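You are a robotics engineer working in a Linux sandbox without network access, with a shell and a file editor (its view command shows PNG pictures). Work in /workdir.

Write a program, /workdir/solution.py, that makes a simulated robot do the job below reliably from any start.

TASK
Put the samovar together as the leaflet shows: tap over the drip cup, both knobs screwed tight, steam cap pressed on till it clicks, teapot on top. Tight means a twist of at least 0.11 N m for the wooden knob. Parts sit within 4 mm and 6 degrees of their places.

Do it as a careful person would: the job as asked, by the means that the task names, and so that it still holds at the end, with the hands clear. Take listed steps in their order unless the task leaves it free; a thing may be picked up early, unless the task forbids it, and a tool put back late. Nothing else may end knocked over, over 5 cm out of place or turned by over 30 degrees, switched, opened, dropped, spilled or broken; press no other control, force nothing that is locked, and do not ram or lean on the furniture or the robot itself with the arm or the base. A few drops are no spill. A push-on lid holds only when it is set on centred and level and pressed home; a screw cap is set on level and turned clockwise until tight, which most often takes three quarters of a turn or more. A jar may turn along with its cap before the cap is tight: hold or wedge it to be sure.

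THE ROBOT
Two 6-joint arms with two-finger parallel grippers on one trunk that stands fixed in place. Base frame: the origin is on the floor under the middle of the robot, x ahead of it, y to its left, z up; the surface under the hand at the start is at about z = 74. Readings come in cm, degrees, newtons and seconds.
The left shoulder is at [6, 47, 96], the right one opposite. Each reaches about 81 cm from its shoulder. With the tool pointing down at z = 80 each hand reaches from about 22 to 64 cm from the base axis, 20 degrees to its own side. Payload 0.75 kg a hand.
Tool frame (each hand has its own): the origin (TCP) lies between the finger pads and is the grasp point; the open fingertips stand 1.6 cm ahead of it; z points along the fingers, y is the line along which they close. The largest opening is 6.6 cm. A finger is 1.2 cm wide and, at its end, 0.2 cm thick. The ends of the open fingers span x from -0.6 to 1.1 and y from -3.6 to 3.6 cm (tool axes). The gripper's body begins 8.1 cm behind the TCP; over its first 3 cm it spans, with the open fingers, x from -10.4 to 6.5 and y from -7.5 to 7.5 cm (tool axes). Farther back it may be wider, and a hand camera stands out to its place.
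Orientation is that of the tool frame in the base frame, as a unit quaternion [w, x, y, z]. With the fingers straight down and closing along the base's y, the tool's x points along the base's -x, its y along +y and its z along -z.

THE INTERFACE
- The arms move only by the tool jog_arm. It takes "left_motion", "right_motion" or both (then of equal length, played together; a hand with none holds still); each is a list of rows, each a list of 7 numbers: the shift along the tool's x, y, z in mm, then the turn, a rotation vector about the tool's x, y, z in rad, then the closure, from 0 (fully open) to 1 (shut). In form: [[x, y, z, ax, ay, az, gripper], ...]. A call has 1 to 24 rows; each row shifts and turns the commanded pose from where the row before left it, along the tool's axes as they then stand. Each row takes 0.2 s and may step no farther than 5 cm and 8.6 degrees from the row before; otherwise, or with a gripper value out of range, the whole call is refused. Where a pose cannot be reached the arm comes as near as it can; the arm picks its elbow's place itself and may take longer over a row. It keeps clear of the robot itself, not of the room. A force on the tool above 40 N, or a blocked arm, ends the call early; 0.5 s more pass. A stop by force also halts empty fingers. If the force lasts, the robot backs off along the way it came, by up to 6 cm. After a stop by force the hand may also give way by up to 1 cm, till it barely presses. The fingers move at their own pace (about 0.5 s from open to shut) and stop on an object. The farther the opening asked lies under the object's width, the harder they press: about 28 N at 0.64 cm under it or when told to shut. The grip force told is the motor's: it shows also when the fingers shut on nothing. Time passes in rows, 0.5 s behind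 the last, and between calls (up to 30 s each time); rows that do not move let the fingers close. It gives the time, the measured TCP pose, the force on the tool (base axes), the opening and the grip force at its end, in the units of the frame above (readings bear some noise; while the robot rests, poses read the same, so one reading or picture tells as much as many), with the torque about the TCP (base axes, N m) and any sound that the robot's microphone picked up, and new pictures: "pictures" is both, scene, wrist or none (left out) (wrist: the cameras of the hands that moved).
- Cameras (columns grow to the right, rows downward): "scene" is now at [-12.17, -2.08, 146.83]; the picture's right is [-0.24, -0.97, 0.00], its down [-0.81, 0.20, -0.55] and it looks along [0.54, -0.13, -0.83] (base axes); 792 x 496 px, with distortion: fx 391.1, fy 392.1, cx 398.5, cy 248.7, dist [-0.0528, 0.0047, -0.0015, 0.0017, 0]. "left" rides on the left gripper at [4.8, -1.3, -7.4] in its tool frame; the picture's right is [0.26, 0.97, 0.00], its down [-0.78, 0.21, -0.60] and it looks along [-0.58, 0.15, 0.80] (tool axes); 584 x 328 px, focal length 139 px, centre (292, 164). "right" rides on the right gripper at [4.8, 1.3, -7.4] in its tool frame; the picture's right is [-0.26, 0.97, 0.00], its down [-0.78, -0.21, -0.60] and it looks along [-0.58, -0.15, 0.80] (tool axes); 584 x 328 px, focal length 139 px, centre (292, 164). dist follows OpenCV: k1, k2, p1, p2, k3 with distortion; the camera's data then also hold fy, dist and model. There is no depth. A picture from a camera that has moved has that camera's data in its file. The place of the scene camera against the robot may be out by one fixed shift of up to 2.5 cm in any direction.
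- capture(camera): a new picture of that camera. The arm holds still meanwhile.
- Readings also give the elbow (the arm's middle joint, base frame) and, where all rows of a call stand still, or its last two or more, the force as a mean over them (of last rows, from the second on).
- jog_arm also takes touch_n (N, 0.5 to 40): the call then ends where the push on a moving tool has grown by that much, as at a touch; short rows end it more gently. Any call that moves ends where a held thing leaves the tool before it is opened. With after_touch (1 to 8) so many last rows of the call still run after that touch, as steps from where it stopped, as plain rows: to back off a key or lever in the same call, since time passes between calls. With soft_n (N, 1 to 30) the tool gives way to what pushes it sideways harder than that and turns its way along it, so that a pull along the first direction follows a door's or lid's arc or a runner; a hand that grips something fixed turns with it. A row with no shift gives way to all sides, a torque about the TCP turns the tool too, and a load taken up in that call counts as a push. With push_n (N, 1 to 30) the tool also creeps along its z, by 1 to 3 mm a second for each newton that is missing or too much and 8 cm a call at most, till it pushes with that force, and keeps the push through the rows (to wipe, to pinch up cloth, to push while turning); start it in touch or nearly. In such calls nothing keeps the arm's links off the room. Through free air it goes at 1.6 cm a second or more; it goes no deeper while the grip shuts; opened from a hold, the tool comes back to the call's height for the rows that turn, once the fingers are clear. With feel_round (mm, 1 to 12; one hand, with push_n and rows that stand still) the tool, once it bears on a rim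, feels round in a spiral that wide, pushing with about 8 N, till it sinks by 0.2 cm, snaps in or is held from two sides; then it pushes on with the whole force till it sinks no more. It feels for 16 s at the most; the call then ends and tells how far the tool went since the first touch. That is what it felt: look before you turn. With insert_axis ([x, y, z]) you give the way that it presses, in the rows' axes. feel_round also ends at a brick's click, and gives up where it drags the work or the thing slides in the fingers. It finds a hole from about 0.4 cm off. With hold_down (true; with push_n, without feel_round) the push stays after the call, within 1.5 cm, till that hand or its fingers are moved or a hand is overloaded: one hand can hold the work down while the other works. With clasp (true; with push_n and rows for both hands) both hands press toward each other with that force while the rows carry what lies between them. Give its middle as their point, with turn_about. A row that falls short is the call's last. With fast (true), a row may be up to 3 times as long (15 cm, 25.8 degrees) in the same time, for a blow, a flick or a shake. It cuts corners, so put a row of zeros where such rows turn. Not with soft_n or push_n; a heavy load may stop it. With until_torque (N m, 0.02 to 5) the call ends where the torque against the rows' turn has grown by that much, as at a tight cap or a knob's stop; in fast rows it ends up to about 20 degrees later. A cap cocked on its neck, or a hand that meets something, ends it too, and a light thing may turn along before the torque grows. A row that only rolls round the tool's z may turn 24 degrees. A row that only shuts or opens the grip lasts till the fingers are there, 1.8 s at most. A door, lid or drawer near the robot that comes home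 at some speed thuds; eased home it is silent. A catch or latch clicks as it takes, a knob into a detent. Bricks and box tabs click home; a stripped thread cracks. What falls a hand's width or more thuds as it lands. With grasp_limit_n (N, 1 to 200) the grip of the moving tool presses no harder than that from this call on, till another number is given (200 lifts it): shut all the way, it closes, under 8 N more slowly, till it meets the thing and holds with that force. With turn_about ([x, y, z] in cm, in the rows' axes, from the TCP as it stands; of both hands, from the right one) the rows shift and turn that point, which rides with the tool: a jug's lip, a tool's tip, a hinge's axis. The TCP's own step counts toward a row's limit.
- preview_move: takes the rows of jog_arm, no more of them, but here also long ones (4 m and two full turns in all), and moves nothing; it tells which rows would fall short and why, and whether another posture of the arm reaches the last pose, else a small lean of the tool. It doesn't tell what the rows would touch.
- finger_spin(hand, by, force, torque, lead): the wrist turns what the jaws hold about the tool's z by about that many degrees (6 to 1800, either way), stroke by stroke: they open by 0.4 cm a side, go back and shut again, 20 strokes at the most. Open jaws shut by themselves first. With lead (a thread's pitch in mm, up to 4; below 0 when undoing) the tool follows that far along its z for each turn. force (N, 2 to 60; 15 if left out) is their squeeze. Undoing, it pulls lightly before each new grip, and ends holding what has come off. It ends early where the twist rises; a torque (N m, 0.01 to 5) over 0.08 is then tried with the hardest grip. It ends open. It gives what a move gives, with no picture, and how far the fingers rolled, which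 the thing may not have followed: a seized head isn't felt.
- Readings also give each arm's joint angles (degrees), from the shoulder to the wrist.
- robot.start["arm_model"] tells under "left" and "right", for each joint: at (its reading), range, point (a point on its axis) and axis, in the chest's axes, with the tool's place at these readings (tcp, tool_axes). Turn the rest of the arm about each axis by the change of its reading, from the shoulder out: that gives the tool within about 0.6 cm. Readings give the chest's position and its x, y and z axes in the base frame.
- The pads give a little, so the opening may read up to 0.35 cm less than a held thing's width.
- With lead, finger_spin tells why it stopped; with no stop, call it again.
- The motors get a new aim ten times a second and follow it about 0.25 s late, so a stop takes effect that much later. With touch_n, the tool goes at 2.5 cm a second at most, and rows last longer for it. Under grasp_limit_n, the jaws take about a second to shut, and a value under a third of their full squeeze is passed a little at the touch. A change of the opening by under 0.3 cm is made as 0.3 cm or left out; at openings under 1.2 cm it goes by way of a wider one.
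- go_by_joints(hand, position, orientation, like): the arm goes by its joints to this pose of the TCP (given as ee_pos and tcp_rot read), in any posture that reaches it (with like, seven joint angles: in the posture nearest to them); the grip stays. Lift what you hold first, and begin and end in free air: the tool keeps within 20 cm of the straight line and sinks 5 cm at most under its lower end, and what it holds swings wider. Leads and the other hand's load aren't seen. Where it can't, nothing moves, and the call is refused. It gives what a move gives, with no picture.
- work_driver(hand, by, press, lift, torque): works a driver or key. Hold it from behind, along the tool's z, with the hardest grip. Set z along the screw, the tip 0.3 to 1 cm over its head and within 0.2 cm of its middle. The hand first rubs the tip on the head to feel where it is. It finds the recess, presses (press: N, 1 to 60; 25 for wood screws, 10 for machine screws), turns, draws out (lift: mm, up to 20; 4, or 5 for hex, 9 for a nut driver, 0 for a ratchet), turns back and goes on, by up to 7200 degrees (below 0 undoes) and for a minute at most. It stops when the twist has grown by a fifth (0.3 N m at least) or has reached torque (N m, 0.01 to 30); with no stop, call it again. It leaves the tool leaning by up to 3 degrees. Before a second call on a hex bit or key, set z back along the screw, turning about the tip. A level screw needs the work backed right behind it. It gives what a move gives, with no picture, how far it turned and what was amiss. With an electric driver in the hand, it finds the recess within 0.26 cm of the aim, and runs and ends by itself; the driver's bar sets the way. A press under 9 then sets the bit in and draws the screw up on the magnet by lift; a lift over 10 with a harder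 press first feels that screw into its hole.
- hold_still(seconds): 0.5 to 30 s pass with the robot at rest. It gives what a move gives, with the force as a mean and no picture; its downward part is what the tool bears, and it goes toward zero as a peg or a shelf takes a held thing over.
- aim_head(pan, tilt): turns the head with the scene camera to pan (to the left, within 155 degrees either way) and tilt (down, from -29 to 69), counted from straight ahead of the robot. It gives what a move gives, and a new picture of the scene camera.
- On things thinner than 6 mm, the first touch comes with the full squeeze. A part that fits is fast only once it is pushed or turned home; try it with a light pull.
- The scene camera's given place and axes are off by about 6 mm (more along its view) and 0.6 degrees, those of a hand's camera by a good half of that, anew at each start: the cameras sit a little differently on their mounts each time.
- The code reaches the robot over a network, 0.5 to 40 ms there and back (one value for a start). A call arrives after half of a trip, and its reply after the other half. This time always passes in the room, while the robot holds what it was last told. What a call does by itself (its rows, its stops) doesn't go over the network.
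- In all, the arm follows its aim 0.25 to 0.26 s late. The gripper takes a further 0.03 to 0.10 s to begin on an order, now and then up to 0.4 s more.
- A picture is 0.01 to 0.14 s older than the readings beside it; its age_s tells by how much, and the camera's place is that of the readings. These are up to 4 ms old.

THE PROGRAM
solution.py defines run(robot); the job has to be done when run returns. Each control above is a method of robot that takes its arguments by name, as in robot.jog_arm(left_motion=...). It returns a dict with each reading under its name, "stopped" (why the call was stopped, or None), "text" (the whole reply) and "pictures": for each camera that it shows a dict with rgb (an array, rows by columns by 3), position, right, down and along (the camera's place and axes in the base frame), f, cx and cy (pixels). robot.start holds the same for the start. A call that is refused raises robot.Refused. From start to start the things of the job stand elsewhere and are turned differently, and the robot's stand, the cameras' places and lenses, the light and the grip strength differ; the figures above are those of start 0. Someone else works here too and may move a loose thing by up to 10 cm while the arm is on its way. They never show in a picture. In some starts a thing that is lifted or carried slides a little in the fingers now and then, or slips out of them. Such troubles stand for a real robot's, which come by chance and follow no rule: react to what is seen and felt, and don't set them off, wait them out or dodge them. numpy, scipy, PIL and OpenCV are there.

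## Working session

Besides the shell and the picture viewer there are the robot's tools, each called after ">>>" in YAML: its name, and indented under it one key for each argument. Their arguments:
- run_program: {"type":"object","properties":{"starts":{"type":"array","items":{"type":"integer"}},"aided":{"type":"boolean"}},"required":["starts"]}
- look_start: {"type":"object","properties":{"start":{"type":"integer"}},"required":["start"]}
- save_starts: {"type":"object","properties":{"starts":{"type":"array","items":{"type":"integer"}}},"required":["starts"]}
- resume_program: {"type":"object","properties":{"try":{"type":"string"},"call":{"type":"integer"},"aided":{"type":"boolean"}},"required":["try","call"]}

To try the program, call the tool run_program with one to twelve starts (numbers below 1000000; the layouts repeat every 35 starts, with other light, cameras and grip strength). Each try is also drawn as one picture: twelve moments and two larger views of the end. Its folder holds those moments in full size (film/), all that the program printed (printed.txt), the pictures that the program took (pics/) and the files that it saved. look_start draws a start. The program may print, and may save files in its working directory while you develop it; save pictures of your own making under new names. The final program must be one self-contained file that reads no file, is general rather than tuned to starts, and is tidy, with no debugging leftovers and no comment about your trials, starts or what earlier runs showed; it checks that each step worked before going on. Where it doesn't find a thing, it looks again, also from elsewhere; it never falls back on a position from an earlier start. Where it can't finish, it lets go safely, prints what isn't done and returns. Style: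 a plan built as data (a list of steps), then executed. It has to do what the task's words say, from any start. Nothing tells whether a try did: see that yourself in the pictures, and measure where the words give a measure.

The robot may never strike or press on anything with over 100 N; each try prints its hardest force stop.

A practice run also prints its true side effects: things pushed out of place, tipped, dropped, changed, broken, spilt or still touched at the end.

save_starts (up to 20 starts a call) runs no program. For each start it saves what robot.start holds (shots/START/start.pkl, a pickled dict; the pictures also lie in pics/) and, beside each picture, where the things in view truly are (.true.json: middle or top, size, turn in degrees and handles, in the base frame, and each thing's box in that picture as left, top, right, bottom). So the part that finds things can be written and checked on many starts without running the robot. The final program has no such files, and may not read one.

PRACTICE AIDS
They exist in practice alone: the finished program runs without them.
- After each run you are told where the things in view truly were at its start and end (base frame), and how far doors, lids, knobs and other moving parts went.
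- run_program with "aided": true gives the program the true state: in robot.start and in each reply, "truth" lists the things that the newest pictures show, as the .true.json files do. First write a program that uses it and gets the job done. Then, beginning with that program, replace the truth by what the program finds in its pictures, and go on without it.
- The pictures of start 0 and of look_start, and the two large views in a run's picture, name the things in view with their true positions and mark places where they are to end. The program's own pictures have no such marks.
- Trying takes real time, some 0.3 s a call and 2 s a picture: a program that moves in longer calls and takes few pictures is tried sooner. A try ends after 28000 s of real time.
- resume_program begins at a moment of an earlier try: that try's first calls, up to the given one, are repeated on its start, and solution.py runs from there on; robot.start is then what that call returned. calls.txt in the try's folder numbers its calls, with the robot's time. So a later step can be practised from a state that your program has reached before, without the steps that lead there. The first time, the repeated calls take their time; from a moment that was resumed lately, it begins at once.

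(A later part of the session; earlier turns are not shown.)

```bash
cd /workdir/dev; cat src/40_vision.py src/50_parts.py
```

```text
# ---------------------------------------------------------------- vision

ROUNDS = ((5, 1.5), (3, 1.), (2, .7), (1.5, .7), (1.5, .7))  # pixels of reach and blur in each round of a fit


class Picture:
    """A camera's picture with the camera's pose (x right, y down, z along)."""

    def __init__(self, data, pose=None):
        self.rgb = np.asarray(data['rgb'], np.float32)
        self.focal = np.array([data['f'], data.get('fy', data['f'])])
        self.centre = np.array([data['cx'], data['cy']], float)
        self.dist = np.array(data.get('dist', np.zeros(5)), float)
        if pose is None:
            pose = np.eye(4)
            pose[:3, :3] = Rotation.from_matrix(np.c_[data['right'], data['down'], data['along']]).as_matrix()
            pose[:3, 3] = data['position']
        self.pose = pose
        self.free = np.ones(self.rgb.shape[:2], np.uint8)
        self.blurred = {}

    def project(self, points):
        local = (points - self.pose[:3, 3]) @ self.pose[:3, :3]
        flat = local[..., :2] / np.maximum(local[..., 2:], .05)
        if self.dist.any():
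            k1, k2, p1, p2, k3 = self.dist
            x, y = np.moveaxis(np.clip(flat, -2, 2), -1, 0)
            square = x * x + y * y
            gain = 1 + square * (k1 + square * (k2 + square * k3))
            flat = np.stack([x * gain + 2 * p1 * x * y + p2 * (square + 2 * x * x),
                             y * gain + 2 * p2 * x * y + p1 * (square + 2 * y * y)], -1)
        return flat * self.focal + self.centre - .5

    def on_level(self, pixels, z):
        """Where the rays through pixels meet the level z."""
        pixels = np.asarray(pixels, float).reshape(-1, 1, 2)
        flat = cv2.undistortPoints((pixels + .5 - self.centre) / self.focal, np.eye(3), self.dist)[:, 0]
        rays = np.c_[flat, np.ones(len(flat))] @ self.pose[:3, :3].T
        return self.pose[:3, 3] + rays * (z - self.pose[2, 3]) / np.minimum(rays[:, 2:], -1e-3)

    def sees(self, pixels):
        height, width = self.free.shape
        column, row = np.moveaxis(np.rint(np.clip(pixels, -9, 9999)).astype(int), -1, 0)
        inside = (column > 1) & (column < width - 2) & (row > 1) & (row < height - 2)
        return inside & (self.free[row * inside, column * inside] > 0)

    def colours(self, pixels, blur):
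        if blur not in self.blurred:
            self.blurred[blur] = cv2.GaussianBlur(self.rgb, (0, 0), blur)
        grid = pixels.reshape(-1, pixels.shape[-2], 2).astype(np.float32)
        pieces = [cv2.remap(self.blurred[blur], grid[i:i + 30000], None, cv2.INTER_LINEAR,
                            borderMode=cv2.BORDER_REPLICATE) for i in range(0, len(grid), 30000)]
        return np.vstack(pieces).reshape(pixels.shape[:-1] + (3,))

    def response(self, pixels, normals, tints, blur):
        """How strongly the picture shows each mark at pixels (mark, trial, 2)."""
        reach = normals[:, None] * max(blur, .9)
        weights = TINTS[tints][:, None]
        inner, outer = ((self.colours(pixels + sign * reach, blur) * weights).sum(-1) for sign in (-1, 1))
        out = inner - outer
        thin = tints >= LINE
        if thin.any():
            inner, middle, outer = ((self.colours(pixels[thin] + k * reach[thin], blur) * weights[thin]).sum(-1)
                                    for k in (-1.7, 0, 1.7))
            out[thin] = (inner + outer - 2 * middle - .5 * abs(inner - outer)) * blur * 1.5
        return out


def placed_marks(picture, shape, pose, screens=()):
    """A shape's marks that should show: base points, pixels, outward normals in the picture and tints."""
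    eye = apply(inv(pose), picture.pose[None, :3, 3])[0]
    marks = shape.marks(eye)
    marks = marks[((eye - marks[:, :3]) * marks[:, 9:12]).sum(1) >= 0]
    marks = marks[~hidden(marks[:, :3], eye, shape.opaque)]
    points = apply(pose, marks[:, :3])
    pixels = picture.project(points)
    keep = picture.sees(pixels)
    for other, other_pose in screens:
        back = inv(other_pose)
        keep &= ~hidden(apply(back, points), apply(back, picture.pose[None, :3, 3])[0], other.screen)
    marks, points, pixels = marks[keep], points[keep], pixels[keep]
    along, outward = (picture.project(points + .02 * marks[:, k:k + 3] @ pose[:3, :3].T) - pixels for k in (3, 6))
    normals = unit(along[:, ::-1] * [1, -1])
    normals *= np.where((normals * outward).sum(1) < 0, -1, 1)[:, None]
    return points, pixels, normals, marks[:, 12].astype(int)


def edge_offsets(picture, pixels, normals, tints, reach, blur):
    """How far along its normal each mark's edge lies, in pixels, and how plain it is (0 to 1)."""
    trials = np.arange(-reach - .5, reach + .6, .5)
    strength = picture.response(pixels[:, None] + normals[:, None] * trials[:, None], normals, tints, blur)
    peak = (strength[:, 1:-1] >= strength[:, :-2]) & (strength[:, 1:-1] > strength[:, 2:])
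    merit = np.where(peak, strength[:, 1:-1], 0) * np.exp(-(trials[1:-1] / reach) ** 2)
    best = merit.argmax(1) + 1
    before, top, after = (strength[np.arange(len(best)), best + k] for k in (-1, 0, 1))
    offsets = trials[best] + .25 * np.clip((before - after) / np.minimum(before - 2 * top + after, -1e-6), -2, 2)
    return offsets, np.clip((top - 3) / 9, 0, 1) * (merit.max(1) > 0)


def pixel_slopes(picture, points, normals, origin):
    """How each mark moves along its normal for a nudge of the part about origin."""
    pixels = picture.project(points)
    slopes = np.stack([((picture.project(points + .01 * axis) - pixels) * normals).sum(1) / .01
                       for axis in np.eye(3)], 1)
    return np.hstack([slopes, np.cross(points - origin, slopes)])


def refine(picture, shape, pose, prior, doubt, screens=(), rounds=ROUNDS):
    """Fit a shape to the picture's edges, starting at pose and held by a prior with covariance doubt.

    Returns the pose, the picture's information about it, the share of marks found and their number.
    """
    stiffness = inv(doubt)
    for reach, blur in rounds:
        points, pixels, normals, tints = placed_marks(picture, shape, pose, screens)
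        if len(points) < 8:
            return pose, np.zeros((6, 6)), 0., 0
        offsets, plain = edge_offsets(picture, pixels, normals, tints, reach, blur)
        slopes = pixel_slopes(picture, points, normals, pose[:3, 3])
        pull, step, misses = between(pose, prior), np.zeros(6), offsets * .4
        for _ in range(5):
            weights = plain / (1 + (misses / (.3 * reach)) ** 2) ** 2 / (.5 + .1 * reach ** 2)
            information = slopes.T * weights @ slopes
            step = np.linalg.solve(information + stiffness, slopes.T * weights @ offsets + stiffness @ pull)
            misses = offsets - slopes @ step
        pose = nudge(pose, step)
    found = plain * np.exp(-(misses / .8) ** 2)
    return pose, information, found.mean(), len(points)


def best_turn(picture, shape, pose, swing, screens=()):
    """The pose, turned about its own axis by up to swing (rad), whose marks show best."""
    points, _, normals, tints = placed_marks(picture, shape, pose, screens)
    turns = pose @ turn(Z, np.degrees(np.linspace(-swing, swing, 2 * int(swing * shape.radius / .15) + 3)))
    pixels = picture.project(np.swapaxes(apply(turns @ inv(pose), points), 0, 1))
    return turns[(np.tanh(picture.response(pixels, normals, tints, 1.) / 20) * picture.sees(pixels)).sum(0).argmax()]


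def search(picture, shape, guess, span, yaws=(0,), screens=(), depths=(-.9, 0, .9), count=5):
    """The best few poses of a shape among shifts across the view within span of guess, turns and depths."""
    sight = guess[:3, 3] + shape.height * guess[:3, 2] - picture.pose[:3, 3]
    pitch = 1.6 * norm(sight) / picture.focal[0]
    steps = np.arange(-np.ceil(span / pitch), np.ceil(span / pitch) + 1) * pitch
    across = unit(np.cross(picture.pose[:3, 1], sight))
    shifts = (steps[:, None, None] * across + steps[:, None] * np.cross(unit(sight), across)).reshape(-1, 3)
    found = []
    for yaw, depth in itertools.product(yaws, depths):
        pose = nudge(guess, np.r_[depth * unit(sight), 0, 0, np.radians(yaw)])
        points, _, normals, tints = placed_marks(picture, shape, pose, screens)
        if len(points) < 8:
            continue
        pick = slice(None, None, len(points) // 120 + 1)
        pixels = picture.project(points[pick, None] + shifts)
        merit = np.tanh(picture.response(pixels, normals[pick], tints[pick], 1.5) / 20) * picture.sees(pixels)
        merit = merit.mean(0).reshape(len(steps), -1).astype(np.float32)
        peaks = np.flatnonzero(merit == cv2.dilate(merit, np.ones((5, 5))))
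        found += [(merit.flat[k], shift(shifts[k]) @ pose) for k in peaks[np.argsort(-merit.flat[peaks])[:3]]]
    return [pose for _, pose in sorted(found, key=lambda item: -item[0])[:count]]
# ---------------------------------------------------------------- parts
# A part's origin is the middle of its underside. The tap, the drip cup and the steam nipple lie toward -y.

STUDS = [(6.2, 0), (-6.2, 0)]
NIPPLE = (0, -5.8)
SOCKET = (0, -12.25)


class Shape:
    """What a part looks like (marks, opaque drums) and what room it takes (solid drums, with a bore)."""

    def __init__(self, height, edges, solid, opaque=(), outlines=lambda eye: [], screen=None):
        self.height = height
        self.edges = edges
        self.outlines = outlines
        self.opaque = opaque
        self.solid = np.array([(*drum, -9)[:6] for drum in solid], float)
        self.screen = screen or [(x, y, radius + .1, low, high) for x, y, radius, low, high, _ in self.solid]
        self.radius = (np.hypot(*self.solid[:, :2].T) + self.solid[:, 2]).max()

    def marks(self, eye):
        return np.vstack(self.edges + self.outlines(eye))


def plate_edges():
    sides = [turn(Z, angle)[:3, :3] for angle in (0, 90, 180, 270)]
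    return ([line(side @ [-6, 6, 1.68], side @ [6, 6, 1.68], side @ Y, WARM) for side in sides[:2] + sides[3:]]
            + [line([s * 2.4, -6, 1.68], [s * 6, -6, 1.68], -Y, WARM) for s in (1, -1)]
            + [line([s * 2.04, -7, 1.32], [s * 2.04, -12.5, 1.32], s * X, WARM) for s in (1, -1)])


def urn_outline(eye):
    handles = [rod([s * 11.63, -2.2, 10.47], [s * 11.63, 2.2, 10.47], .87, WARM, eye) for s in (1, -1)]
    pipes = [rod([0, y0, z0], [0, y1, z1], .5, WARM, eye) for y0, z0, y1, z1 in ((-8.6, 5, -10.8, 5), (-15.1, 4, -15.2, 2.4))]
    return handles + pipes + [outline([(1.08, 3.7), (1.14, 6.3)], WARM, eye, shift(SOCKET, 0), ends=False)]


def key_outline(eye):
    bow = [(.8, 3.05), (1.6, 4.33), (1.46, 5.64), (0, 6.3)]
    rows = [outline([(.45, 0), (.6, 2.4), (.9, 2.45), (.9, 2.75)], WARM, eye)]
    for side, face, ((x0, z0), (x1, z1)) in itertools.product((1, -1), (Y, -Y), zip(bow, bow[1:])):
        start, end = np.array([side * x0, 0, z0]) + .27 * face, np.array([side * x1, 0, z1]) + .27 * face
        rim = unit(np.array([side * (z1 - z0), 0, x0 - x1]))
        if (eye - start) @ rim * ((eye - start) @ face) < 0:
            rows.append(line(start, end, rim + face, WARM, pitch=.25))
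    return rows


def knob_outline(eye):
    rows = outline([(1.03, 0), (1.02, 1.15), (1.25, 1.6), (1.26, 3.05), (.68, 3.6)], BROWN, eye)
    rows[rows[:, 2] < .1, 12] = WARM
    return [rows]


def teapot_outline(eye):
    body = [(2.6, .3), (3.1, 1.2), (4.02, 2.4), (4.4, 3.7), (4.29, 5), (3.69, 6.1), (2.7, 7.)]
    rods = [((4.7, 3.6), (5.9, 4.4), .65), ((6.5, 5.6), (7.2, 7.2), .42), ((-4.2, 6.), (-5.8, 6.3), .38),
            ((-6.6, 4.2), (-6.8, 5.4), .38)]
    return [outline(body, BRIGHT, eye, ends=False)] + [rod([x0, 0, z0], [x1, 0, z1], radius, BRIGHT, eye)
                                                        for (x0, z0), (x1, z1), radius in rods]


FOOT = Shape(
    6.2, plate_edges() + [ring(4.25, 6.2, WARM, -1), ring(4.2, 6.2, BRIGHT, 1), ring(3.6, 6.2, DARK),
                          ring(2.66, 3.02, WARM, at=(0, -15.15))],
    [(0, 0, 4.25, 3.8, 6.2, 3.55), (0, 0, 4.25, 1.7, 3.8, 2.8), (0, 0, 6.3, 0, 1.7), (0, -8, 2.4, .8, 1.4),
     (0, -11.5, 2.4, .8, 1.4), (0, -15.15, 2.7, 0, 3.1)] + [(x, y, 2.2, 0, 1.7) for x in (-4.4, 4.4) for y in (-4.4, 4.4)],
    opaque=[(0, 0, 3.4, 1.8, 6.1), (0, 0, 4.1, 1.8, 5.5), (0, -15.15, 2.3, 1.5, 2.8)])
PAN = Shape(
    2., [ring(2.6, 2, BRIGHT), ring(2.39, 2, DARK), ring(.53, 2, BRIGHT)],
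    [(0, 0, 2.6, 0, 2, 2.35), (0, 0, 2.6, 0, .25), (0, 0, .55, 0, 2)], screen=[(0, 0, 2.7, 0, 2)])
GRATE = Shape(
    2.8, [ring(3.35, .3, DARK, -1), ring(3.35, 0, DARK, 1)],
    [(0, 0, 3.35, 0, .35), (0, 0, .6, 0, 2.8)], opaque=[(0, 0, .7, 0, 2.8)])
URN = Shape(
    17.8, [ring(8.05, 12.96, WARM, -1), ring(7.45, 12.96, DARK), ring(2.47, 17.8, BRIGHT), ring(2.1, 17.8, DARK),
           ring(1.16, 6.5, WARM, at=SOCKET), ring(.67, 6.5, DARK, at=SOCKET)],
    [(0, 0, 8.4, 4, 13), (0, 0, 6.8, 1.5, 4), (0, 0, 3.4, 0, 1.5), (0, 0, 2.4, 13, 17.8, 2.1), (0, -9.5, 1.2, 4.4, 5.6),
     (*SOCKET, 1.15, 3.5, 6.5), (0, -14, .7, 4.2, 5.5), (0, -15.1, .6, 2.2, 5)]
    + [(s * x, y, 1.3, 7.5, top) for s in (1, -1) for x, top in ((9.4, 9.5), (11.3, 11.4)) for y in (-2.2, 0, 2.2)],
    opaque=[(0, 0, 2.05, 3, 17.7), (0, 0, 7.3, 2, 12.8), (0, 0, 8., 5, 11.5)],
    outlines=urn_outline)
KEY = Shape(
    6.3, [], [(0, 0, .6, 0, 2.4), (0, 0, .9, 2.4, 2.8)] + [(x, 0, .35, 3 + abs(x), 6.3 - abs(x) / 2) for x in np.arange(-1.25, 1.3, .5)],
    opaque=[(0, 0, .8, 2.5, 2.7)], outlines=key_outline, screen=[(0, 0, .9, 0, 3), (0, 0, 1.6, 3, 6.3)])
LID = Shape(
    3.4, [ring(8.1, .9, WARM), ring(7.56, 1, LINE), ring(3.97, 1, LINE), ring(2.55, 3.4, DARK), ring(.27, 1.84, DARK, at=NIPPLE)],
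    [(0, 0, 8.1, 0, 1, 2.55), (0, 0, 2.95, 1, 3.4, 2.55), (*NIPPLE, .5, 1, 1.9)] + [(*at, .3, 1, 1.7) for at in STUDS],
    opaque=[(0, 0, 2.45, 1, 3.3), (0, 0, 2.9, 1.1, 2.9)],
    outlines=lambda eye: [outline([(.29, 1.), (.29, 1.75)], COOL, eye, shift(at, 0)) for at in STUDS])
KNOB = Shape(
    3.6, [ring(1.05, .13, GLINT, 1)], [(0, 0, 1.05, 0, 1.3), (0, 0, 1.25, 1.3, 3.6)],
    opaque=[(0, 0, .95, .05, 1.6), (0, 0, 1.18, 1.65, 3.05)], outlines=knob_outline)
CAP = Shape(
    2.1, [ring(.95, 1.59, BRIGHT, 1)], [(0, 0, .95, 0, 2.1)],
    outlines=lambda eye: [outline([(.92, 0), (.95, 1.59), (.43, 2.1)], WARM, eye)])
CROWN = Shape(
    4.5, [ring(4.25, 4.5, WARM), ring(2.57, 3.19, DARK)],
    [(0, 0, 4.25, 3.2, 4.5, 4.05), (0, 0, 4.25, 2.8, 3.2, 2.55), (0, 0, 2.9, 0, 2.8, 2.55)],
    screen=[(0, 0, 4.35, 2.8, 4.5), (0, 0, 3, 0, 2.8)])
TEAPOT = Shape(
    7.9, [ring(2.65, 7.9, BRIGHT, -1), ring(2.24, 7.9, DARK)],
    [(0, 0, 4.4, 2, 5.4), (0, 0, 3.4, 0, 2), (0, 0, 3.7, 5.4, 6.3), (0, 0, 2.7, 6.3, 7.9, 2.24), (5.3, 0, 1, 2.5, 4.5),
     (7, 0, 1.2, 4, 7.4), (-4.6, 0, .9, 2.4, 6.7), (-6.2, 0, 1, 2.8, 6.7)],
    opaque=[(0, 0, 2.15, 1, 7.7), (0, 0, 4., 2.5, 5.2)], outlines=teapot_outline)
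TEAPOT_LID = Shape(
    3.3, [ring(2.8, .7, BRIGHT, -1), ring(2.8, .6, BRIGHT, 1), ring(2.59, .87, LINE, 1)],
    [(0, 0, 2.1, 0, .6), (0, 0, 2.8, .6, 1), (0, 0, 1.8, 1, 1.5), (0, 0, .78, 1.5, 3.3)], opaque=[(0, 0, .8, 1.5, 3.3)])
BLOCK = Shape(
    2.2, [line(side @ [-a, b, 2.2], side @ [a, b, 2.2], side @ Y, WARM, -side @ Y)
          for side, a, b in [(turn(Z, angle)[:3, :3], *((3, 2), (2, 3))[angle // 90 % 2]) for angle in (0, 90, 180, 270)]],
    [(x, 0, 2.5, 0, 2.2) for x in (-1.3, 1.3)])
LEAFLET = Shape(
    27., [np.zeros((0, 13))], [(x, y, radius, bottom, top) for y, radius, bottom, top in ((0, 10.5, 0, 9), (1, 7.5, 9, 18), (2, 4.5, 18, 27))
                               for x in np.linspace(radius - 22, 22 - radius, 7)] + [(x, -7, 3.5, 0, 9) for x in (-19, 19)])
```

```bash
cd /workdir/dev; cat src/55_hand.py src/60_belief.py src/65_room.py src/70_arm.py
```

```text
# ---------------------------------------------------------------- the hand
# A finger's y is counted from its pad.

TABLE, WIDEST = 74., 6.6
PAD = np.array([.15, 0, .8])
FINGER_SECTIONS = [(1.45, -.35, .7, .3), (1., -.5, .8, .5), (.4, -.75, .95, .75), (-.4, -1, 1.15, 1.1),
                   (-1.5, -1.4, 1.4, 1.5), (-2.9, -1.9, 1.7, 2), (-4.7, -2.6, 2.7, 2.6), (-6.8, -2.6, 2.6, 2.6)]
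FINGER_HULLS = [[(x, y, z) for z, xs, ys in part for x in xs for y in ys] for part in (
    [(1.65, (-.35, .7), (0, .3)), (-3.6, (-2.2, 1.85), (.4, 2.2))],
    [(-3.6, (-2.2, 1.85), (.4, 2.2)), (-4.6, (-2.7, 2.8), (.5, 2.7)), (-7, (-2.8, 2.6), (.5, 2.7))])]


def finger_shape(hand):
    """The edges that the open fingers show to their hand's camera."""
    edges = []
    for side in (1, -1):
        lines = [((-.42, .07, 1.3), (-2.64, .67, -5), (-1, -1, 0)), ((.71, .43, 1.45), (1.25, 1.33, -.9), (1, 1, .5))]
        if side == (1 if hand == 'left' else -1):
            lines.append(((.4, -.02, 1.58), (-.25, .03, 1.68), (0, -1, 1)))
        for start, end, outward in np.array(lines):
            start, end = (np.array([start, end]) + Y * WIDEST / 2) * [1, side, 1]
            edges.append(line(start, end, outward * [1, side, 1], DARK, pitch=.15))
    return Shape(0, edges, [(0, 0, 0, 0, 0)])


def hand_balls(opening):
    """Balls (x, y, z, radius) in the tool's frame that cover the fingers and the gripper."""
    balls = [(x, side * (opening + thick) / 2, z, thick / 2) for z, back, front, thick in FINGER_SECTIONS
             for x in np.linspace(back + thick / 2, front - thick / 2, 3) for side in (1, -1)]
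    balls += [(x, y, -10, 2.4) for x in (-8.5, -5.3, -2, 1.3, 4.6) for y in (-5.8, -2, 2, 5.8)]
    return np.array(balls + [(4.8, 0, -8.2, 2.6), (0, 0, -14, 5), (0, 0, -19, 5)])


def arm_balls(hand, joints, balls):
    """Middles and radii of the balls that ride on the tool and of those that cover the forearm."""
    frames = chain(hand, joints)
    forearm = apply(frames[2], np.outer(np.linspace(0, FOREARM, 7), Z))
    return np.concatenate([apply(frames[-1], balls[:, :3]), forearm], -2), np.r_[balls[:, 3], [5] * 7]
# ---------------------------------------------------------------- belief

# An arm's flaws: lasting and passing joint errors (degrees), give under its own weight and
# under a newton of load, and errors of its mount and links.
FLAWS = np.r_[1, 1, 1, 1.8, 1.8, 2.2, .12, .12, .12, .2, .2, .2, .1, .1, .4, .015, .02, .08, .12, .12, .12, .15, .12, .12]
LASTING, PASSING, GIVE, BUILD = slice(0, 6), slice(6, 12), slice(12, 18), slice(18, 24)


class Belief:
    """A Kalman filter over the arms' flaws and the poses of things, each of which may ride on another."""

    def __init__(self):
        self.doubt = np.zeros((0, 0))
        self.slots, self.parents, self.offsets, self.joints = {}, {}, {}, {}
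        self.flaws = {hand: np.zeros(len(FLAWS)) for hand in HANDS}
        self.loads = dict.fromkeys(HANDS, 0.)
        for hand in HANDS:
            self.reserve(hand, np.diag(FLAWS ** 2))

    def reserve(self, name, doubt):
        if name not in self.slots:
            self.slots[name] = slice(len(self.doubt), len(self.doubt) + len(doubt))
            self.doubt = np.pad(self.doubt, (0, len(doubt)))
        slot = self.slots[name]
        self.doubt[slot] = self.doubt[:, slot] = 0
        self.doubt[slot, slot] = doubt

    def enter(self, name, offset, doubt, parent=None):
        self.reserve(name, doubt)
        self.parents[name], self.offsets[name] = parent, offset

    def swap(self, name, other):
        for table in (self.slots, self.parents, self.offsets):
            table[name], table[other] = table[other], table[name]

    def loosen(self, name, doubt):
        self.doubt[self.slots[name], self.slots[name]] += doubt

    def read(self, hand, joints):
        """Take new joint readings; the passing errors fade with the way gone."""
        way = abs(joints - self.joints.get(hand, joints))
        kept = np.exp(-(way + way.mean()) / 25)
        rows = np.arange(len(self.doubt))[self.slots[hand]][PASSING]
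        self.doubt[rows] *= kept[:, None]
        self.doubt[:, rows] *= kept
        self.doubt[rows, rows] += (1 - kept ** 2) * FLAWS[PASSING] ** 2
        self.flaws[hand][PASSING] *= kept
        self.joints[hand] = joints

    def tool(self, hand, joints):
        """The true pose of the tool at these readings, and its nudge for each flaw."""
        flaws = self.flaws[hand]
        frames = chain(hand, joints + flaws[LASTING] + flaws[PASSING])
        turns, lever = jacobian(frames), frames[-1][:3, 3] - SHOULDERS[hand]
        give = (turns * -turns[2] / [1, .3, .3, 1, .15, 1])[:, [1, 2, 4]]
        give = np.hstack([give, give * self.loads[hand]])
        build = np.zeros((6, 6))
        build[:3] = np.c_[np.eye(3), np.radians(np.cross(X, lever)), frames[1][:3, 2], frames[2][:3, 2]]
        build[3, 3] = np.radians(1)
        return nudge(frames[-1], give @ flaws[GIVE] + build @ flaws[BUILD]), np.hstack([turns, turns, give, build])

    def readings_for(self, hand, tool):
        """The joint readings at which the tool truly has this pose."""
        errors, wanted = self.flaws[hand][LASTING] + self.flaws[hand][PASSING], tool
        for _ in range(3):
            joints = solve(hand, wanted) - errors
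            wanted = nudge(chain(hand, joints + errors)[-1], between(self.tool(hand, joints)[0], tool))
        return joints

    def pose(self, name):
        if name is None:
            return np.eye(4)
        if name in HANDS:
            return self.tool(name, self.joints[name])[0]
        return self.pose(self.parents[name]) @ self.offsets[name]

    def slopes(self, name, origin):
        """How the state's errors move a thing, as a nudge about origin."""
        if name is None:
            return np.zeros((6, len(self.doubt)))
        if name in HANDS:
            out, (pose, own) = self.slopes(None, origin), self.tool(name, self.joints[name])
        else:
            parent = self.pose(self.parents[name])
            out, pose = self.slopes(self.parents[name], origin), parent @ self.offsets[name]
            own = np.kron(np.eye(2), parent[:3, :3])
        out[:, self.slots[name]] += np.vstack([own[:3] + np.cross(own[3:].T, origin - pose[:3, 3]).T, own[3:]])
        return out

    def relation(self, name, other):
        """The slopes of a thing's pose against another's, and its doubt."""
        origin = self.pose(name)[:3, 3]
        slopes = self.slopes(name, origin) - self.slopes(other, origin)
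        return slopes, slopes @ self.doubt @ slopes.T

    def hang(self, name, parent):
        """Let a thing ride on another from now on."""
        frame, change = self.pose(parent), np.eye(len(self.doubt))
        change[self.slots[name]] = np.kron(np.eye(2), frame[:3, :3].T) @ self.relation(name, parent)[0]
        self.doubt = change @ self.doubt @ change.T
        self.offsets[name], self.parents[name] = inv(frame) @ self.pose(name), parent

    def learn(self, name, other, information, pull):
        """Take a measurement of a thing against another, as its information and that times the nudge found."""
        slopes, doubt = self.relation(name, other)
        gain = self.doubt @ slopes.T @ inv(np.eye(6) + information @ doubt)
        self.doubt = self.doubt - gain @ information @ slopes @ self.doubt
        self.doubt = (self.doubt + self.doubt.T) / 2
        change = gain @ pull
        for hand in HANDS:
            self.flaws[hand] += change[self.slots[hand]]
        for thing, offset in self.offsets.items():
            self.offsets[thing] = nudge(offset, change[self.slots[thing]])

    def gauge(self, name, other, point, way, by, error):
        """Take it as known, within error, that a point of a thing lies farther along a way than believed."""
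        slopes = np.r_[way, np.cross(point - self.pose(name)[:3, 3], way)] / error
        self.learn(name, other, np.outer(slopes, slopes), slopes * by / error)

    def pin(self, name, other, pose, doubt):
        """Take it as known, within doubt, that a thing has this pose while the other is where it is believed."""
        self.learn(name, other, inv(doubt), inv(doubt) @ between(self.pose(name), pose))
# ---------------------------------------------------------------- room

PLATFORM_FRONT, PLATFORM_TOP = 18., 83.3


def shape_gaps(shape, points):
    """Distances from points in a shape's own frame to its solid."""
    x, y, radius, bottom, top, bore = shape.solid.T
    reach = np.hypot(points[..., :1] - x, points[..., 1:2] - y)
    out = np.maximum(reach - radius, bore - reach)
    up = np.maximum(points[..., 2:] - top, bottom - points[..., 2:])
    return np.where((out > 0) & (up > 0), np.hypot(out, up), np.maximum(out, up)).min(-1)


def shape_balls(shape):
    """Balls on the rims and walls of a shape's drums."""
    return np.array([(x + (radius - .2) * np.cos(angle), y + (radius - .2) * np.sin(angle), z, .2)
                     for x, y, radius, bottom, top, _ in shape.solid
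                     for angle in np.linspace(0, 2 * np.pi, int(3 + 2.5 * radius), endpoint=False)
                     for z in np.linspace(bottom + .2, top - .2, int(1.7 + (top - bottom) / 3))])


def clearance(points, radii, things, fixtures=True, enough=4.):
    """The least gap from each set of balls to things (shape, pose) and to the table and the robot's platform."""
    gaps = np.full(points.shape[:-1], 99.)
    if fixtures:
        ahead, above = points[..., 0] - PLATFORM_FRONT, points[..., 2] - PLATFORM_TOP
        gaps = np.minimum(points[..., 2] - TABLE, np.maximum(ahead, above))
    for shape, pose in things:
        middle = pose[:3, 3] + pose[:3, 2] * shape.height / 2
        near = norm(points - middle, axis=-1) < np.hypot(shape.radius, shape.height / 2) + radii + enough
        if near.any():
            gaps[near] = np.minimum(gaps[near], shape_gaps(shape, apply(inv(pose), points[near])))
    return np.minimum((gaps - radii).min(-1), enough)


def find_path(hand, start, goal, balls, things):
    """Joint corners from start to goal that keep the arm, and the balls on its tool, clear of things."""
    def room(joints):
        return clearance(*arm_balls(hand, joints, balls), things)

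    def lifted(joints):
        tool = chain(hand, joints)[-1]
        inward = unit((SHOULDERS[hand] - tool[:3, 3]) * [1, 1, 0])
        tools = [shift(inward * back + Z * up) @ tool for up in (0, 4, 8, 13, 19, 26) for back in (0, 4, 10, 18)]
        return [corner for corner in solve(hand, np.array(tools[1:])) if leeway(corner) > -3]

    def shortfall(a, b):
        key = a.tobytes() + b.tobytes()
        if key not in known:
            joints = np.linspace(a, b, int(abs((b - a) * JOINT_SWEEP).sum() / 1.5) + 2)
            tools = chain(hand, joints)[-1][:, :3, 3]
            needed = np.min([gap + .3 * norm(tools - end, axis=1) for gap, end in ends] + [[2.5] * len(tools)], 0)
            known[key] = max((needed - room(joints)).max(), 0)
        return known[key]

    known = {}
    ends = [(min(room(joints), 2.5) - .3, chain(hand, joints)[-1][:3, 3]) for joints in (start, goal)]
    paths = [[start] + first + second + [goal] for first in [[]] + [[corner] for corner in lifted(start)]
             for second in [[]] + [[corner] for corner in lifted(goal)]]
    paths.sort(key=lambda path: norm(np.diff(path, axis=0) * JOINT_SWEEP, axis=1).sum() + 3 * len(path))
    best, least = None, .7
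    for path in paths:
        legs = [(path[0], path[1]), (path[-2], path[-1])] + list(zip(path[1:-2], path[2:-1]))
        if all(shortfall(*leg) < least for leg in legs):
            best, least = path, max(shortfall(*leg) for leg in legs)
            if least == 0:
                break
    return best
# ---------------------------------------------------------------- arm

SAG = np.array([0, -.1, -.5, -.1, .17, 0])  # degrees by which each joint rests off its aim
FRICTION = np.array([.15, .23, .3, .2, .15, .2])  # degrees by which it trails its aim
SAG_PER_TORQUE = np.array([0, .19, .29, .5, .3, 0])
FRICTION_PER_TORQUE = np.array([0, .09, .02, 0, 0, 0])
JUMP = np.array([.07, .1, .12, .16, .14, .12])  # scatter of the place where a joint sticks again


class Trouble(Exception):
    """Something went wrong that a new try may mend."""


class Arm:
    """Moves one arm, making up for the sag and the friction of its joints."""

    def __init__(self, hand, call, belief):
        self.hand, self.call, self.belief = hand, call, belief
        self.lags = np.array([SAG - FRICTION, SAG + FRICTION])
        self.closure = self.load = 0.
        self.lose_aim()

    @property
    def joints(self):
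        return self.belief.joints[self.hand]

    @property
    def tool(self):
        return self.belief.pose(self.hand)

    def aims_for(self, wanted, ways=0):
        """The aims that bring the joints to these readings from the sides given, or hold them there."""
        strain = torques(self.hand, wanted, self.load)
        friction = np.diff(self.lags, axis=0)[0] / 2 + FRICTION_PER_TORQUE * abs(strain)
        return wanted - self.lags.mean(0) - SAG_PER_TORQUE * strain + ways * friction

    def lose_aim(self):
        """After a stop or a built-in routine the commanded pose is known only roughly."""
        self.aim, self.adrift = self.joints, True

    def jump(self, joints):
        """Command these joints outright; only for free air."""
        tool = chain(self.hand, joints)[-1]
        self.call('go_by_joints', hand=self.hand, position=tool[:3, 3].tolist(),
                  orientation=np.roll(Rotation.from_matrix(tool[:3, :3]).as_quat(), 1).tolist(),
                  like=np.insert(joints * READING_SIGNS[self.hand], 2, 0).tolist())
        self.aim, self.adrift = joints, False

    def send(self, aims, may_stop=False, **options):
        """Play one row for each set of joint aims."""
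        tools = chain(self.hand, np.vstack([self.aim, aims]))[-1]
        steps = inv(tools[:-1]) @ tools[1:]
        rows = np.c_[steps[:, :3, 3] * 10, Rotation.from_matrix(steps[:, :3, :3]).as_rotvec(), [self.closure] * len(steps)]
        reply = self.call('jog_arm', **{self.hand + '_motion': rows.tolist()}, **options)
        self.aim = aims[-1]
        if reply['stopped']:
            self.lose_aim()
            if not may_stop:
                raise Trouble(f"the {self.hand} arm was stopped: {reply['stopped']}")
        return reply

    def follow(self, wanted, moving=None, free=True):
        """Pass through these joint readings, a row each. In free air the lags are learnt from the outcome."""
        steps = np.diff(np.vstack([self.joints, wanted]), axis=0)
        way = abs(steps).sum(0)
        ways = np.sign(steps) * (way > .1 if moving is None else moving)
        aims = self.aims_for(wanted, ways)
        self.send(np.vstack([aims, aims[-1]]))
        if free:
            miss = np.clip(self.joints - wanted[-1], -2, 2) * .7
            self.lags += miss * np.array([ways[-1] > 0, ways[-1] < 0]) + miss * (way > 3) * np.array([ways[-1] < 0, ways[-1] > 0])
            band = np.clip(np.diff(self.lags, axis=0)[0] / 2, .3 * FRICTION, 2 * FRICTION + .3)
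            self.lags = np.where(ways[-1] > 0, self.lags[0] + band, self.lags[1] - band) + np.array([-band, band])

    def travel(self, corners):
        """Go through joint corners, easing in and out of each stretch."""
        if self.adrift:
            self.jump(self.aim)
        for corner in corners:
            tools = chain(self.hand, np.linspace(self.joints, corner, 9))[-1]
            steps = np.array([between(a, b) for a, b in zip(tools, tools[1:])])
            rows = int(12 * max(norm(steps[:, :3], axis=1).max() / 3.6, norm(steps[:, 3:], axis=1).max() / .12)) + 2
            pieces = rows // 24 + 1
            for end in np.linspace(self.joints, corner, pieces + 1)[1:]:
                self.follow(self.joints + np.outer(eased(min(rows // pieces + 1, 23)), end - self.joints))

    def glide(self, tool, pace=.8, free=True):
        """Go straight to a true pose nearby, by about pace cm a row."""
        start, step = self.tool, between(self.tool, tool)
        rows = min(int(max(norm(step[:3]), 15 * norm(step[3:])) / pace) + 1, 23)
        wanted = np.array([self.belief.readings_for(self.hand, nudge(start, step * share)) for share in eased(rows)])
        if abs(np.diff(np.vstack([self.joints, wanted]), axis=0)).max() > 12:
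            raise Trouble('a straight move would swing the arm')
        self.follow(wanted, free=free)

    def settle(self, tool, point=(0, 0, 0), across=.08, up=.15, tries=12):
        """Inch on till a point of the tool's frame lies where this pose puts it, stirring few joints each time."""
        weights = 1 / np.r_[across, across, up, np.radians([.7] * 3)]
        for _ in range(tries):
            miss = between(self.tool @ shift(point), tool @ shift(point)) * weights
            if max(norm(miss[:2]), abs(miss[2]), norm(miss[3:])) < 1:
                return True
            slopes = self.belief.slopes(self.hand, (self.tool @ shift(point))[:3, 3])
            slopes = slopes[:, self.belief.slots[self.hand]][:, LASTING] * weights[:, None]
            choices = []
            for moving in np.array(list(itertools.product((0, 1), repeat=6))[1:]):
                used = slopes * moving
                change = np.linalg.solve(used.T @ used + .3 * np.eye(6), used.T @ miss)
                choices.append((norm(used @ change - miss) ** 2 + .5 * norm(used * JUMP) ** 2, change, moving))
            _, change, moving = min(choices, key=lambda choice: choice[0])
            before = self.joints  #dev
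            self.follow(self.joints[None] + change, moving)
            say('      inch', miss / weights * [1, 1, 1, 57, 57, 57], 'want', change, 'got', self.joints - before)  #dev
        return False

    def before_dip(self, tool, height):
        """The pose about so high over this one from which a dip leads to it."""
        slopes = jacobian(chain(self.hand, solve(self.hand, tool)))[:, 1]
        return nudge(tool, slopes * height / slopes[2])

    def dip(self, drop, resistance=6.):
        """Sink by the shoulder alone, which strays least. False: the hand met resistance (N) before that."""
        start, aim = self.tool[2, 3], self.aims_for(self.joints, np.eye(6)[1])
        degrees = -1 / jacobian(chain(self.hand, self.joints))[2, 1]
        asked, forces, behind = 0., [], []
        while start - self.tool[2, 3] < drop:
            asked += .2
            aims = np.array([aim + np.eye(6)[1] * asked * degrees] * 3)
            forces.append(self.send(aims)[self.hand + '_mean force'][2])
            behind.append(asked - start + self.tool[2, 3])
            say(f'      dip {asked:.1f} {start - self.tool[2, 3]:.2f} F {forces[-1]}')  #dev
            if len(forces) > 2 and forces[-1] - np.median(forces[:-2]) > resistance and behind[-1] > behind[-3] + .2 or behind[-1] > 1.6:
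                return False
        return True

    def bear(self, load, joints=None):
        """Change smoothly to bearing this load, where the arm is or at the given readings."""
        self.load = load
        aim = self.aims_for(self.joints if joints is None else joints)
        rows = min(int(norm((aim - self.aim) * JOINT_SWEEP) / .7) + 1, 22)
        self.send(np.vstack([np.linspace(self.aim, aim, rows + 1)[1:], aim, aim]))

    def set_fingers(self, opening, **options):
        """Open or shut the fingers; returns the opening that they reach."""
        self.closure = float(np.clip(1 - opening / WIDEST, 0, 1))
        return self.send(np.array([self.aim] * 3), **options)[self.hand + '_width']


def eased(count):
    shares = np.arange(1, count + 1) / count
    return shares * shares * (3 - 2 * shares)
```

```bash
cd /workdir/dev; cat src/75_grips.py src/77_finder.py src/78_plan.py src/80_rig.py
```

```text
# ---------------------------------------------------------------- grips

Grips = namedtuple('Grips', 'tools width opening rise load')
ANY_TURN, ONE_WAY, UPRIGHT = tuple(range(0, 360, 15)), (0,), shift(0, 0, TABLE)
# turns: those that leave the part as it was; rests: the ways in which it may lie on the table
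Part = namedtuple('Part', 'shape tone turns grips rests', defaults=[[UPRIGHT]])


def grips(shape, places, width, opening, azimuths=ONE_WAY, tilts=(0, 10, 20, 30, 40, 48, 54), load=0., pad=PAD):
    """Tool poses in a part's frame that put the pads on both sides of a place, along its y, and clear the part."""
    tilts = sorted({sign * tilt for tilt in tilts for sign in (1, -1)})
    tools = np.array([turn(Z, azimuth) @ place @ turn(Y, tilt) @ DOWN @ shift(-pad)
                      for place in places for azimuth in azimuths for tilt in tilts])
    balls = hand_balls(opening)
    tools = tools[clearance(apply(tools, balls[:, :3]), balls[:, 3], [(shape, np.eye(4))], False) > .02]
    return Grips(tools, width, opening, shape.height - places[0][2, 3] + 3.5, load)


def across(shape, z, width, opening, **options):
    return grips(shape, [shift(0, 0, z)], width, opening, **options)


def on_wall(shape, radius, z, width, opening, **options):
    return grips(shape, [shift(0, radius, z), shift(0, -radius, z)], width, opening, **options)


KNOB_PART = Part(KNOB, 'brown', ANY_TURN, [
    across(KNOB, 2.3, 2.5, 4.4, tilts=(0, 15, 35, 45, 55, 70, 90, 110, 125, 135, 143), pad=PAD * Z),
    grips(KNOB, [shift(0, 0, 1.8) @ turn(X, side) for side in (90, -90)], 3.6, 5.4, tilts=(0,), pad=.9 * Z)],
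    rests=[UPRIGHT, shift(0, 0, TABLE + 1.26) @ turn(Y, 92)])
PARTS = {
    'leaflet': Part(LEAFLET, 'white', ONE_WAY, []),
    'urn': Part(URN, 'brass', ONE_WAY, [across(URN, 15.8, 4.8, WIDEST, azimuths=ANY_TURN, load=6.8)]),
    'foot': Part(FOOT, 'brass', ONE_WAY, [on_wall(FOOT, 3.9, 5.1, .65, 2.6, azimuths=ANY_TURN, load=3.)]),
    'ring lid': Part(LID, 'brass', ONE_WAY, [across(LID, 2.25, 5.9, WIDEST, azimuths=ANY_TURN, load=2.)]),
    'teapot': Part(TEAPOT, 'white', ONE_WAY, [across(TEAPOT, 7.8, 5.3, WIDEST, azimuths=ANY_TURN, load=1.5)]),
    'crown': Part(CROWN, 'brass', ANY_TURN, [on_wall(CROWN, 4.15, 4.3, .25, 2., load=.8)]),
    'key block': Part(BLOCK, 'wood', (0, 180), []),
    'grate': Part(GRATE, 'black', ANY_TURN, [across(GRATE, 1.7, 1.2, 3., load=.8)]),
    'teapot lid': Part(TEAPOT_LID, 'white', ANY_TURN, [across(TEAPOT_LID, 2.5, 1.56, 3.4)]),
    'ash pan': Part(PAN, 'steel', ANY_TURN, [across(PAN, 1.4, 1.1, 2.4, tilts=(0, 8, 16)), across(PAN, 1.3, 5.2, WIDEST)]),
    'tap key': Part(KEY, 'brass', (0, 180), [across(KEY, 4.6, .54, 2.8)]),
    'first knob': KNOB_PART,
    'second knob': KNOB_PART,
    'steam cap': Part(CAP, 'brass', ANY_TURN, [across(CAP, 1.2, 1.9, 3.8)]),
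}
# ---------------------------------------------------------------- finder

def tones(picture):
    """Masks of a picture by material, judged against the green of the table, and the stretch that the table covers."""
    rgb = cv2.GaussianBlur(picture.rgb, (0, 0), .6) + 4
    green = (rgb[..., 1] > 1.17 * rgb[..., 0]) & (rgb[..., 1] > rgb[..., 2]) & (picture.free > 0)
    ratio = np.log(rgb / np.median(rgb[green if green.any() else ~green], 0))
    light = ratio[..., 1]
    red, blue = ratio[..., 0] - light, ratio[..., 2] - light
    grey, black = (red > .14) & (red < .6) & (blue > -.05), (light < -.55) & (blue > -.25) & (red + blue > .1) & (red < .5)
    table = (red < .14) & (abs(blue) < .3) & (light < .4) & ~black & (picture.free > 0)
    _, labels, sizes, _ = cv2.connectedComponentsWithStats(cv2.erode(table.astype(np.uint8), np.ones((3, 3))))
    stretch = np.isin(labels, 1 + np.flatnonzero(sizes[1:, 4] > sizes[1:, 4].max(initial=0) / 6)).astype(np.uint8)
    if stretch.any():
        cv2.fillConvexPoly(stretch, cv2.convexHull(cv2.findNonZero(stretch)), 1)
    return {'table': table, 'stretch': stretch, 'black': black,
            'steel': grey & (abs(light) < .6), 'white': grey & (light > .35),
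            'brass': (blue < -.45) & (red > .1) & (red < .8 - .3 * (blue + .45)),
            'brown': (red > .5) & (light < -.1) & (blue > -1.2), 'wood': (red > .45) & (light > -.3) & (abs(blue + .45) < .35)}


def hide_platform(picture):
    pixels = np.indices(picture.free.shape[::-1]).T
    picture.free[picture.on_level(pixels, PLATFORM_TOP)[:, 0].reshape(picture.free.shape) < PLATFORM_FRONT - .5] = 0


def values_at(image, picture, points):
    """An image's values where points show; 0 where they don't."""
    pixels = picture.project(points)
    shown = picture.sees(pixels)
    column, row = np.moveaxis(np.rint(pixels * shown[..., None]).astype(int), -1, 0)
    return image[row, column] * shown


def hulls(picture, shape, pose, margin=0.):
    """The outlines, in pixels, of a shape's drums that lie ahead of the camera."""
    circle = turn(Z, range(0, 360, 30))[:, :3, 0]
    drums = [apply(pose, np.vstack([circle * (radius + margin) + (x, y, z) for z in (bottom - margin, top + margin)]))
             for x, y, radius, bottom, top, _ in shape.solid]
    drums = [drum[(drum - picture.pose[:3, 3]) @ picture.pose[:3, 2] > 1] for drum in drums]
    return [cv2.convexHull(np.rint(picture.project(drum)).astype(np.int32)) for drum in drums if len(drum)]


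def cover(picture, shape, pose):
    """Take a thing that is accounted for out of the picture."""
    for hull in hulls(picture, shape, pose, .3):
        cv2.fillConvexPoly(picture.free, hull, 0)


def likeness(picture, masks, part, pose):
    """How well a part's silhouette is filled with its material and surrounded by table; at most 1."""
    layers = np.zeros((3, *picture.free.shape), np.uint8)
    for layer, margin in zip(layers, (-.1, .15, .8 + part.shape.radius / 15)):
        for hull in hulls(picture, part.shape, pose, margin):
            cv2.fillConvexPoly(layer, hull, 1)
    left, top, width, height = cv2.boundingRect(layers[2])
    box = np.s_[top:top + height, left:left + width]
    inside, edge, near, free = (image[box] > 0 for image in (*layers, picture.free))
    own, other = masks[part.tone][box], ~masks['table'][box]
    if (inside & free).sum() < .55 * inside.sum() + 5 or not (near & ~edge & free).any():
        return -1.
    return (.6 * own + .4 * other)[inside & free].mean() - (.6 * own + .6 * other)[near & ~edge & free].mean() - .3 * (~free[inside]).mean()


def candidates(picture, masks, part, rest, middle, span):
    """Poses on the table within span of middle at which a part would show in its own colour."""
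    shape, centre = part.shape, apply(rest, part.shape.height / 2 * Z[None])
    pitch = np.clip(shape.radius / 5, .4, 1)
    places = np.mgrid[-span:span:pitch, -span:span:pitch, :1].reshape(3, -1).T + [*middle, 0]
    places = places[(places[:, 0] > PLATFORM_FRONT - 2) & (places[:, 0] < 85) & (abs(places[:, 1]) < 65)]
    fill = cv2.blur(((.7 * masks[part.tone] + .3 * ~masks['table']) * masks['stretch']).astype(np.float32), (3, 3))
    core = centre + np.vstack([np.eye(3), -np.eye(3)]) * min(shape.radius / 2, 4)
    places = places[values_at(fill, picture, core + places[:, None]).mean(1) > .3]
    period = 360 / len(part.turns) if lean(rest) < 1 else 360
    yaws = np.arange(0, period if period > 15 and shape is not LID else 1, min(80 / shape.radius, 22.5))
    poses = np.concatenate([placed_at(places + yaw * Z, shift(-centre[0, :2], 0) @ rest) for yaw in yaws])
    points = shape_balls(shape)[:, :3]
    merits = values_at(fill, picture, apply(poses, points[::len(points) // 50 + 1])).mean(1)
    chosen = []
    while len(chosen) < 60 and merits.max(initial=0) > .35:
        near = np.flatnonzero(norm(poses[:, :2, 3] - poses[merits.argmax(), :2, 3], axis=1) < shape.radius + 1)
        chosen += list(poses[near[np.argsort(-merits[near])[:30:3]]])
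        merits[near] = 0
    return sorted(chosen, key=lambda pose: -likeness(picture, masks, part, pose))


def swung(shape, pose, yaw):
    """A pose turned about the vertical through the middle of the shape's axis."""
    middle = pose[:3, 3] + pose[:3, 2] * shape.height / 2
    return shift(middle) @ turn(Z, yaw) @ shift(-middle) @ pose


def locate(picture, masks, part, middle, span):
    """How well a part on the table explains the picture at best (over 1 is plain), and its pose."""
    def fit(start):
        pose, _, share, _ = refine(picture, part.shape, start, start, spread(1, .1, 1.5, 12))
        return likeness(picture, masks, part, pose) + share, pose

    best = []
    for rest in part.rests:
        fits = [(-1., None)] + [fit(pose) for pose in candidates(picture, masks, part, rest, middle, span)[:4]]
        merit, pose = max(fits, key=lambda fit: fit[0])
        if merit > .5 and (part.turns != ANY_TURN or lean(pose) > 45):
            fits += [fit(swung(part.shape, pose, yaw)) for yaw in np.arange(0, 360, 15 if part.shape.radius > 6 else 30)]
        best += fits
    return max(best, key=lambda fit: fit[0])


def locate_leaflet(picture, masks):
    """The leaflet's pose, from the line on which its white face meets the table; None if there is none."""
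    poses = placed_at(np.mgrid[55:95., -50:51:2, -135:-44:3].reshape(3, -1).T, shift(0, 0, TABLE))
    along = np.linspace(-20, 20, 14)
    face = apply(poses, np.array([(x, -9.65 + .45 * z, z) for x in along for z in (.5, 3)]))
    front = apply(poses, np.array([(x, -10.6, 0) for x in along] + [(x, -9, 0) for x in (-24, -22.5, 22.5, 24)]))
    merits = values_at(masks['white'], picture, face).mean(1) + values_at(masks['table'], picture, front).mean(1)
    return poses[merits.argmax()] if merits.max() > 1.3 else None
# ---------------------------------------------------------------- the plan
# Each step: a part, what it goes onto, its seat there, how deep it sinks from the first touch
# to the seat, and how it is left there.

Step = namedtuple('Step', 'part onto seat depth finish')

PLAN = [
    Step('foot', None, (0, 0, 0), 0., 'slide'),
    Step('ash pan', 'foot', (0, 0, 2.2), 4., 'rest'),
    Step('grate', 'foot', (0, 0, 4.4), 1.8, 'rest'),
    Step('urn', 'foot', (0, 0, 5.4), .8, 'rest'),
    Step('tap key', 'urn', (*SOCKET, 4.15), 2.35, 'drop'),
    Step('ring lid', 'urn', (0, 0, 12.4), 5., 'rest'),
    Step('first knob', 'ring lid', (*STUDS[0], 1.6), .2, 'screw'),
    Step('second knob', 'ring lid', (*STUDS[1], 1.6), .2, 'screw'),
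    Step('steam cap', 'ring lid', (*NIPPLE, 1.), .85, 'press'),
    Step('crown', 'ring lid', (0, 0, 3.4), 2., 'rest'),
    Step('teapot', 'crown', (0, 0, 3.19), 1.3, 'rest'),
    Step('teapot lid', 'teapot', (0, 0, 7.3), .6, 'rest'),
]
STEPS = {step.part: step for step in PLAN}
# ---------------------------------------------------------------- rig

PARKED = {hand: solve(hand, shift(26, SHOULDERS[hand][1], 109) @ DOWN) for hand in HANDS}
MODEL_ERROR = spread(.035, .05, .3, .3)


class Rig:
    """The robot's arms and cameras, and what they have shown so far."""

    def __init__(self, robot):
        self.robot, self.belief, self.reply = robot, Belief(), robot.start
        self.known = []
        for hand in HANDS:
            self.belief.read(hand, read_joints(robot.start, hand))
            mount = inv(read_pose(robot.start, hand)) @ Picture(robot.start['pictures'][hand]).pose
            self.belief.enter(hand + ' camera', mount, spread(.3, .35, .25, .25), hand)
        self.arms = {hand: Arm(hand, self.call, self.belief) for hand in HANDS}

    def call(self, control, **arguments):
        self.reply = getattr(self.robot, control)(**arguments)
        for hand in HANDS:
            self.belief.read(hand, read_joints(self.reply, hand))
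        record(self, control, arguments)  #dev
        return self.reply

    def things(self, without=()):
        return [(PARTS[name].shape, self.belief.pose(name)) for name in self.known if name not in without]

    def picture(self, hand):
        """A new picture of a hand's camera, with the fingers masked."""
        shot = self.robot.capture(camera=hand)
        record_shot(self, shot)  #dev
        picture = Picture(shot['pictures'][hand], self.belief.pose(hand + ' camera'))
        for hull, side in itertools.product(FINGER_HULLS, (1, -1)):
            corners = apply(self.arms[hand].tool, (np.array(hull) + Y * self.reply[hand + '_width'] / 2) * [1, side, 1])
            cv2.fillConvexPoly(picture.free, cv2.convexHull(np.clip(picture.project(corners), -3e3, 3e3).astype(np.int32)), 0)
        picture.free = cv2.erode(picture.free, np.ones((5, 5)))
        picture.free[285:] = 0
        return picture

    def calibrate(self, hand, data):
        """Learn where a hand's camera sits from a picture of its open fingers."""
        return self.spot(Picture(data), hand + ' camera', hand, finger_shape(hand), [], .6)

    def spot(self, picture, camera, name, shape, screens, needed=.45):
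        """Fit a thing near where it is believed and learn from the fit. None: too little of it shows."""
        picture.pose, prior = self.belief.pose(camera), self.belief.pose(name)
        count = len(placed_marks(picture, shape, prior, screens)[0])
        if count < 18:
            return None
        doubt = self.belief.relation(name, camera)[1]
        loose = 3 * doubt + 4 * MODEL_ERROR
        pixel = norm(prior[:3, 3] + prior[:3, 2] * shape.height - picture.pose[:3, 3]) / picture.focal[0]
        span, swing = 2.8 * np.sqrt(np.linalg.eigvalsh(doubt[:3, :3])[-1]), 2.3 * np.sqrt(doubt[5, 5])
        starts, pitch = [prior], min(5 * pixel / max(shape.radius, 1), .25)
        if span > 3 * pixel or swing > pitch:
            yaws = np.degrees(np.arange(-int(swing / pitch), int(swing / pitch) + 1) * pitch)
            starts += search(picture, shape, prior, span, yaws, screens, (-.9, 0, .9) if span > 1.5 else (0,), 4)
        fits = [refine(picture, shape, start, prior, loose, screens) for start in starts]
        pose, information, share, seen = max(fits, key=lambda fit: fit[2] * min(fit[3], count))
        if shape is LID and seen:
            pose = best_turn(picture, shape, pose, min(swing + .03, .5), screens)
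            pose, information, share, seen = refine(picture, shape, pose, prior, loose, screens, ROUNDS[2:])
        step = between(prior, pose)
        blur = inv(np.eye(6) + information @ MODEL_ERROR)
        information, pull = blur @ information, blur @ (information + inv(loose)) @ step
        surprise = step @ inv(loose) @ step
        good = share > needed and seen > .6 * count and surprise < 12
        trace_spot(self, picture, camera, name, shape, screens, pose, step, share, seen, count, surprise, good)  #dev
        if good:
            self.belief.learn(name, camera, information, pull)
        return good

    def look(self, hand):
        """Take a picture and learn from all parts in it; tells for each whether it is where it was believed."""
        picture, camera = self.picture(hand), hand + ' camera'
        eye = picture.pose[:3, 3]
        reach = {name: norm(self.belief.pose(name)[:3, 3] - eye) for name in self.known}
        order = sorted(self.known, key=lambda name: reach[name] / PARTS[name].shape.radius ** .5)
        return {name: self.spot(picture, camera, name, PARTS[name].shape, self.things([name]))
                for name in order if reach[name] < 25 + 5 * PARTS[name].shape.radius}
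```

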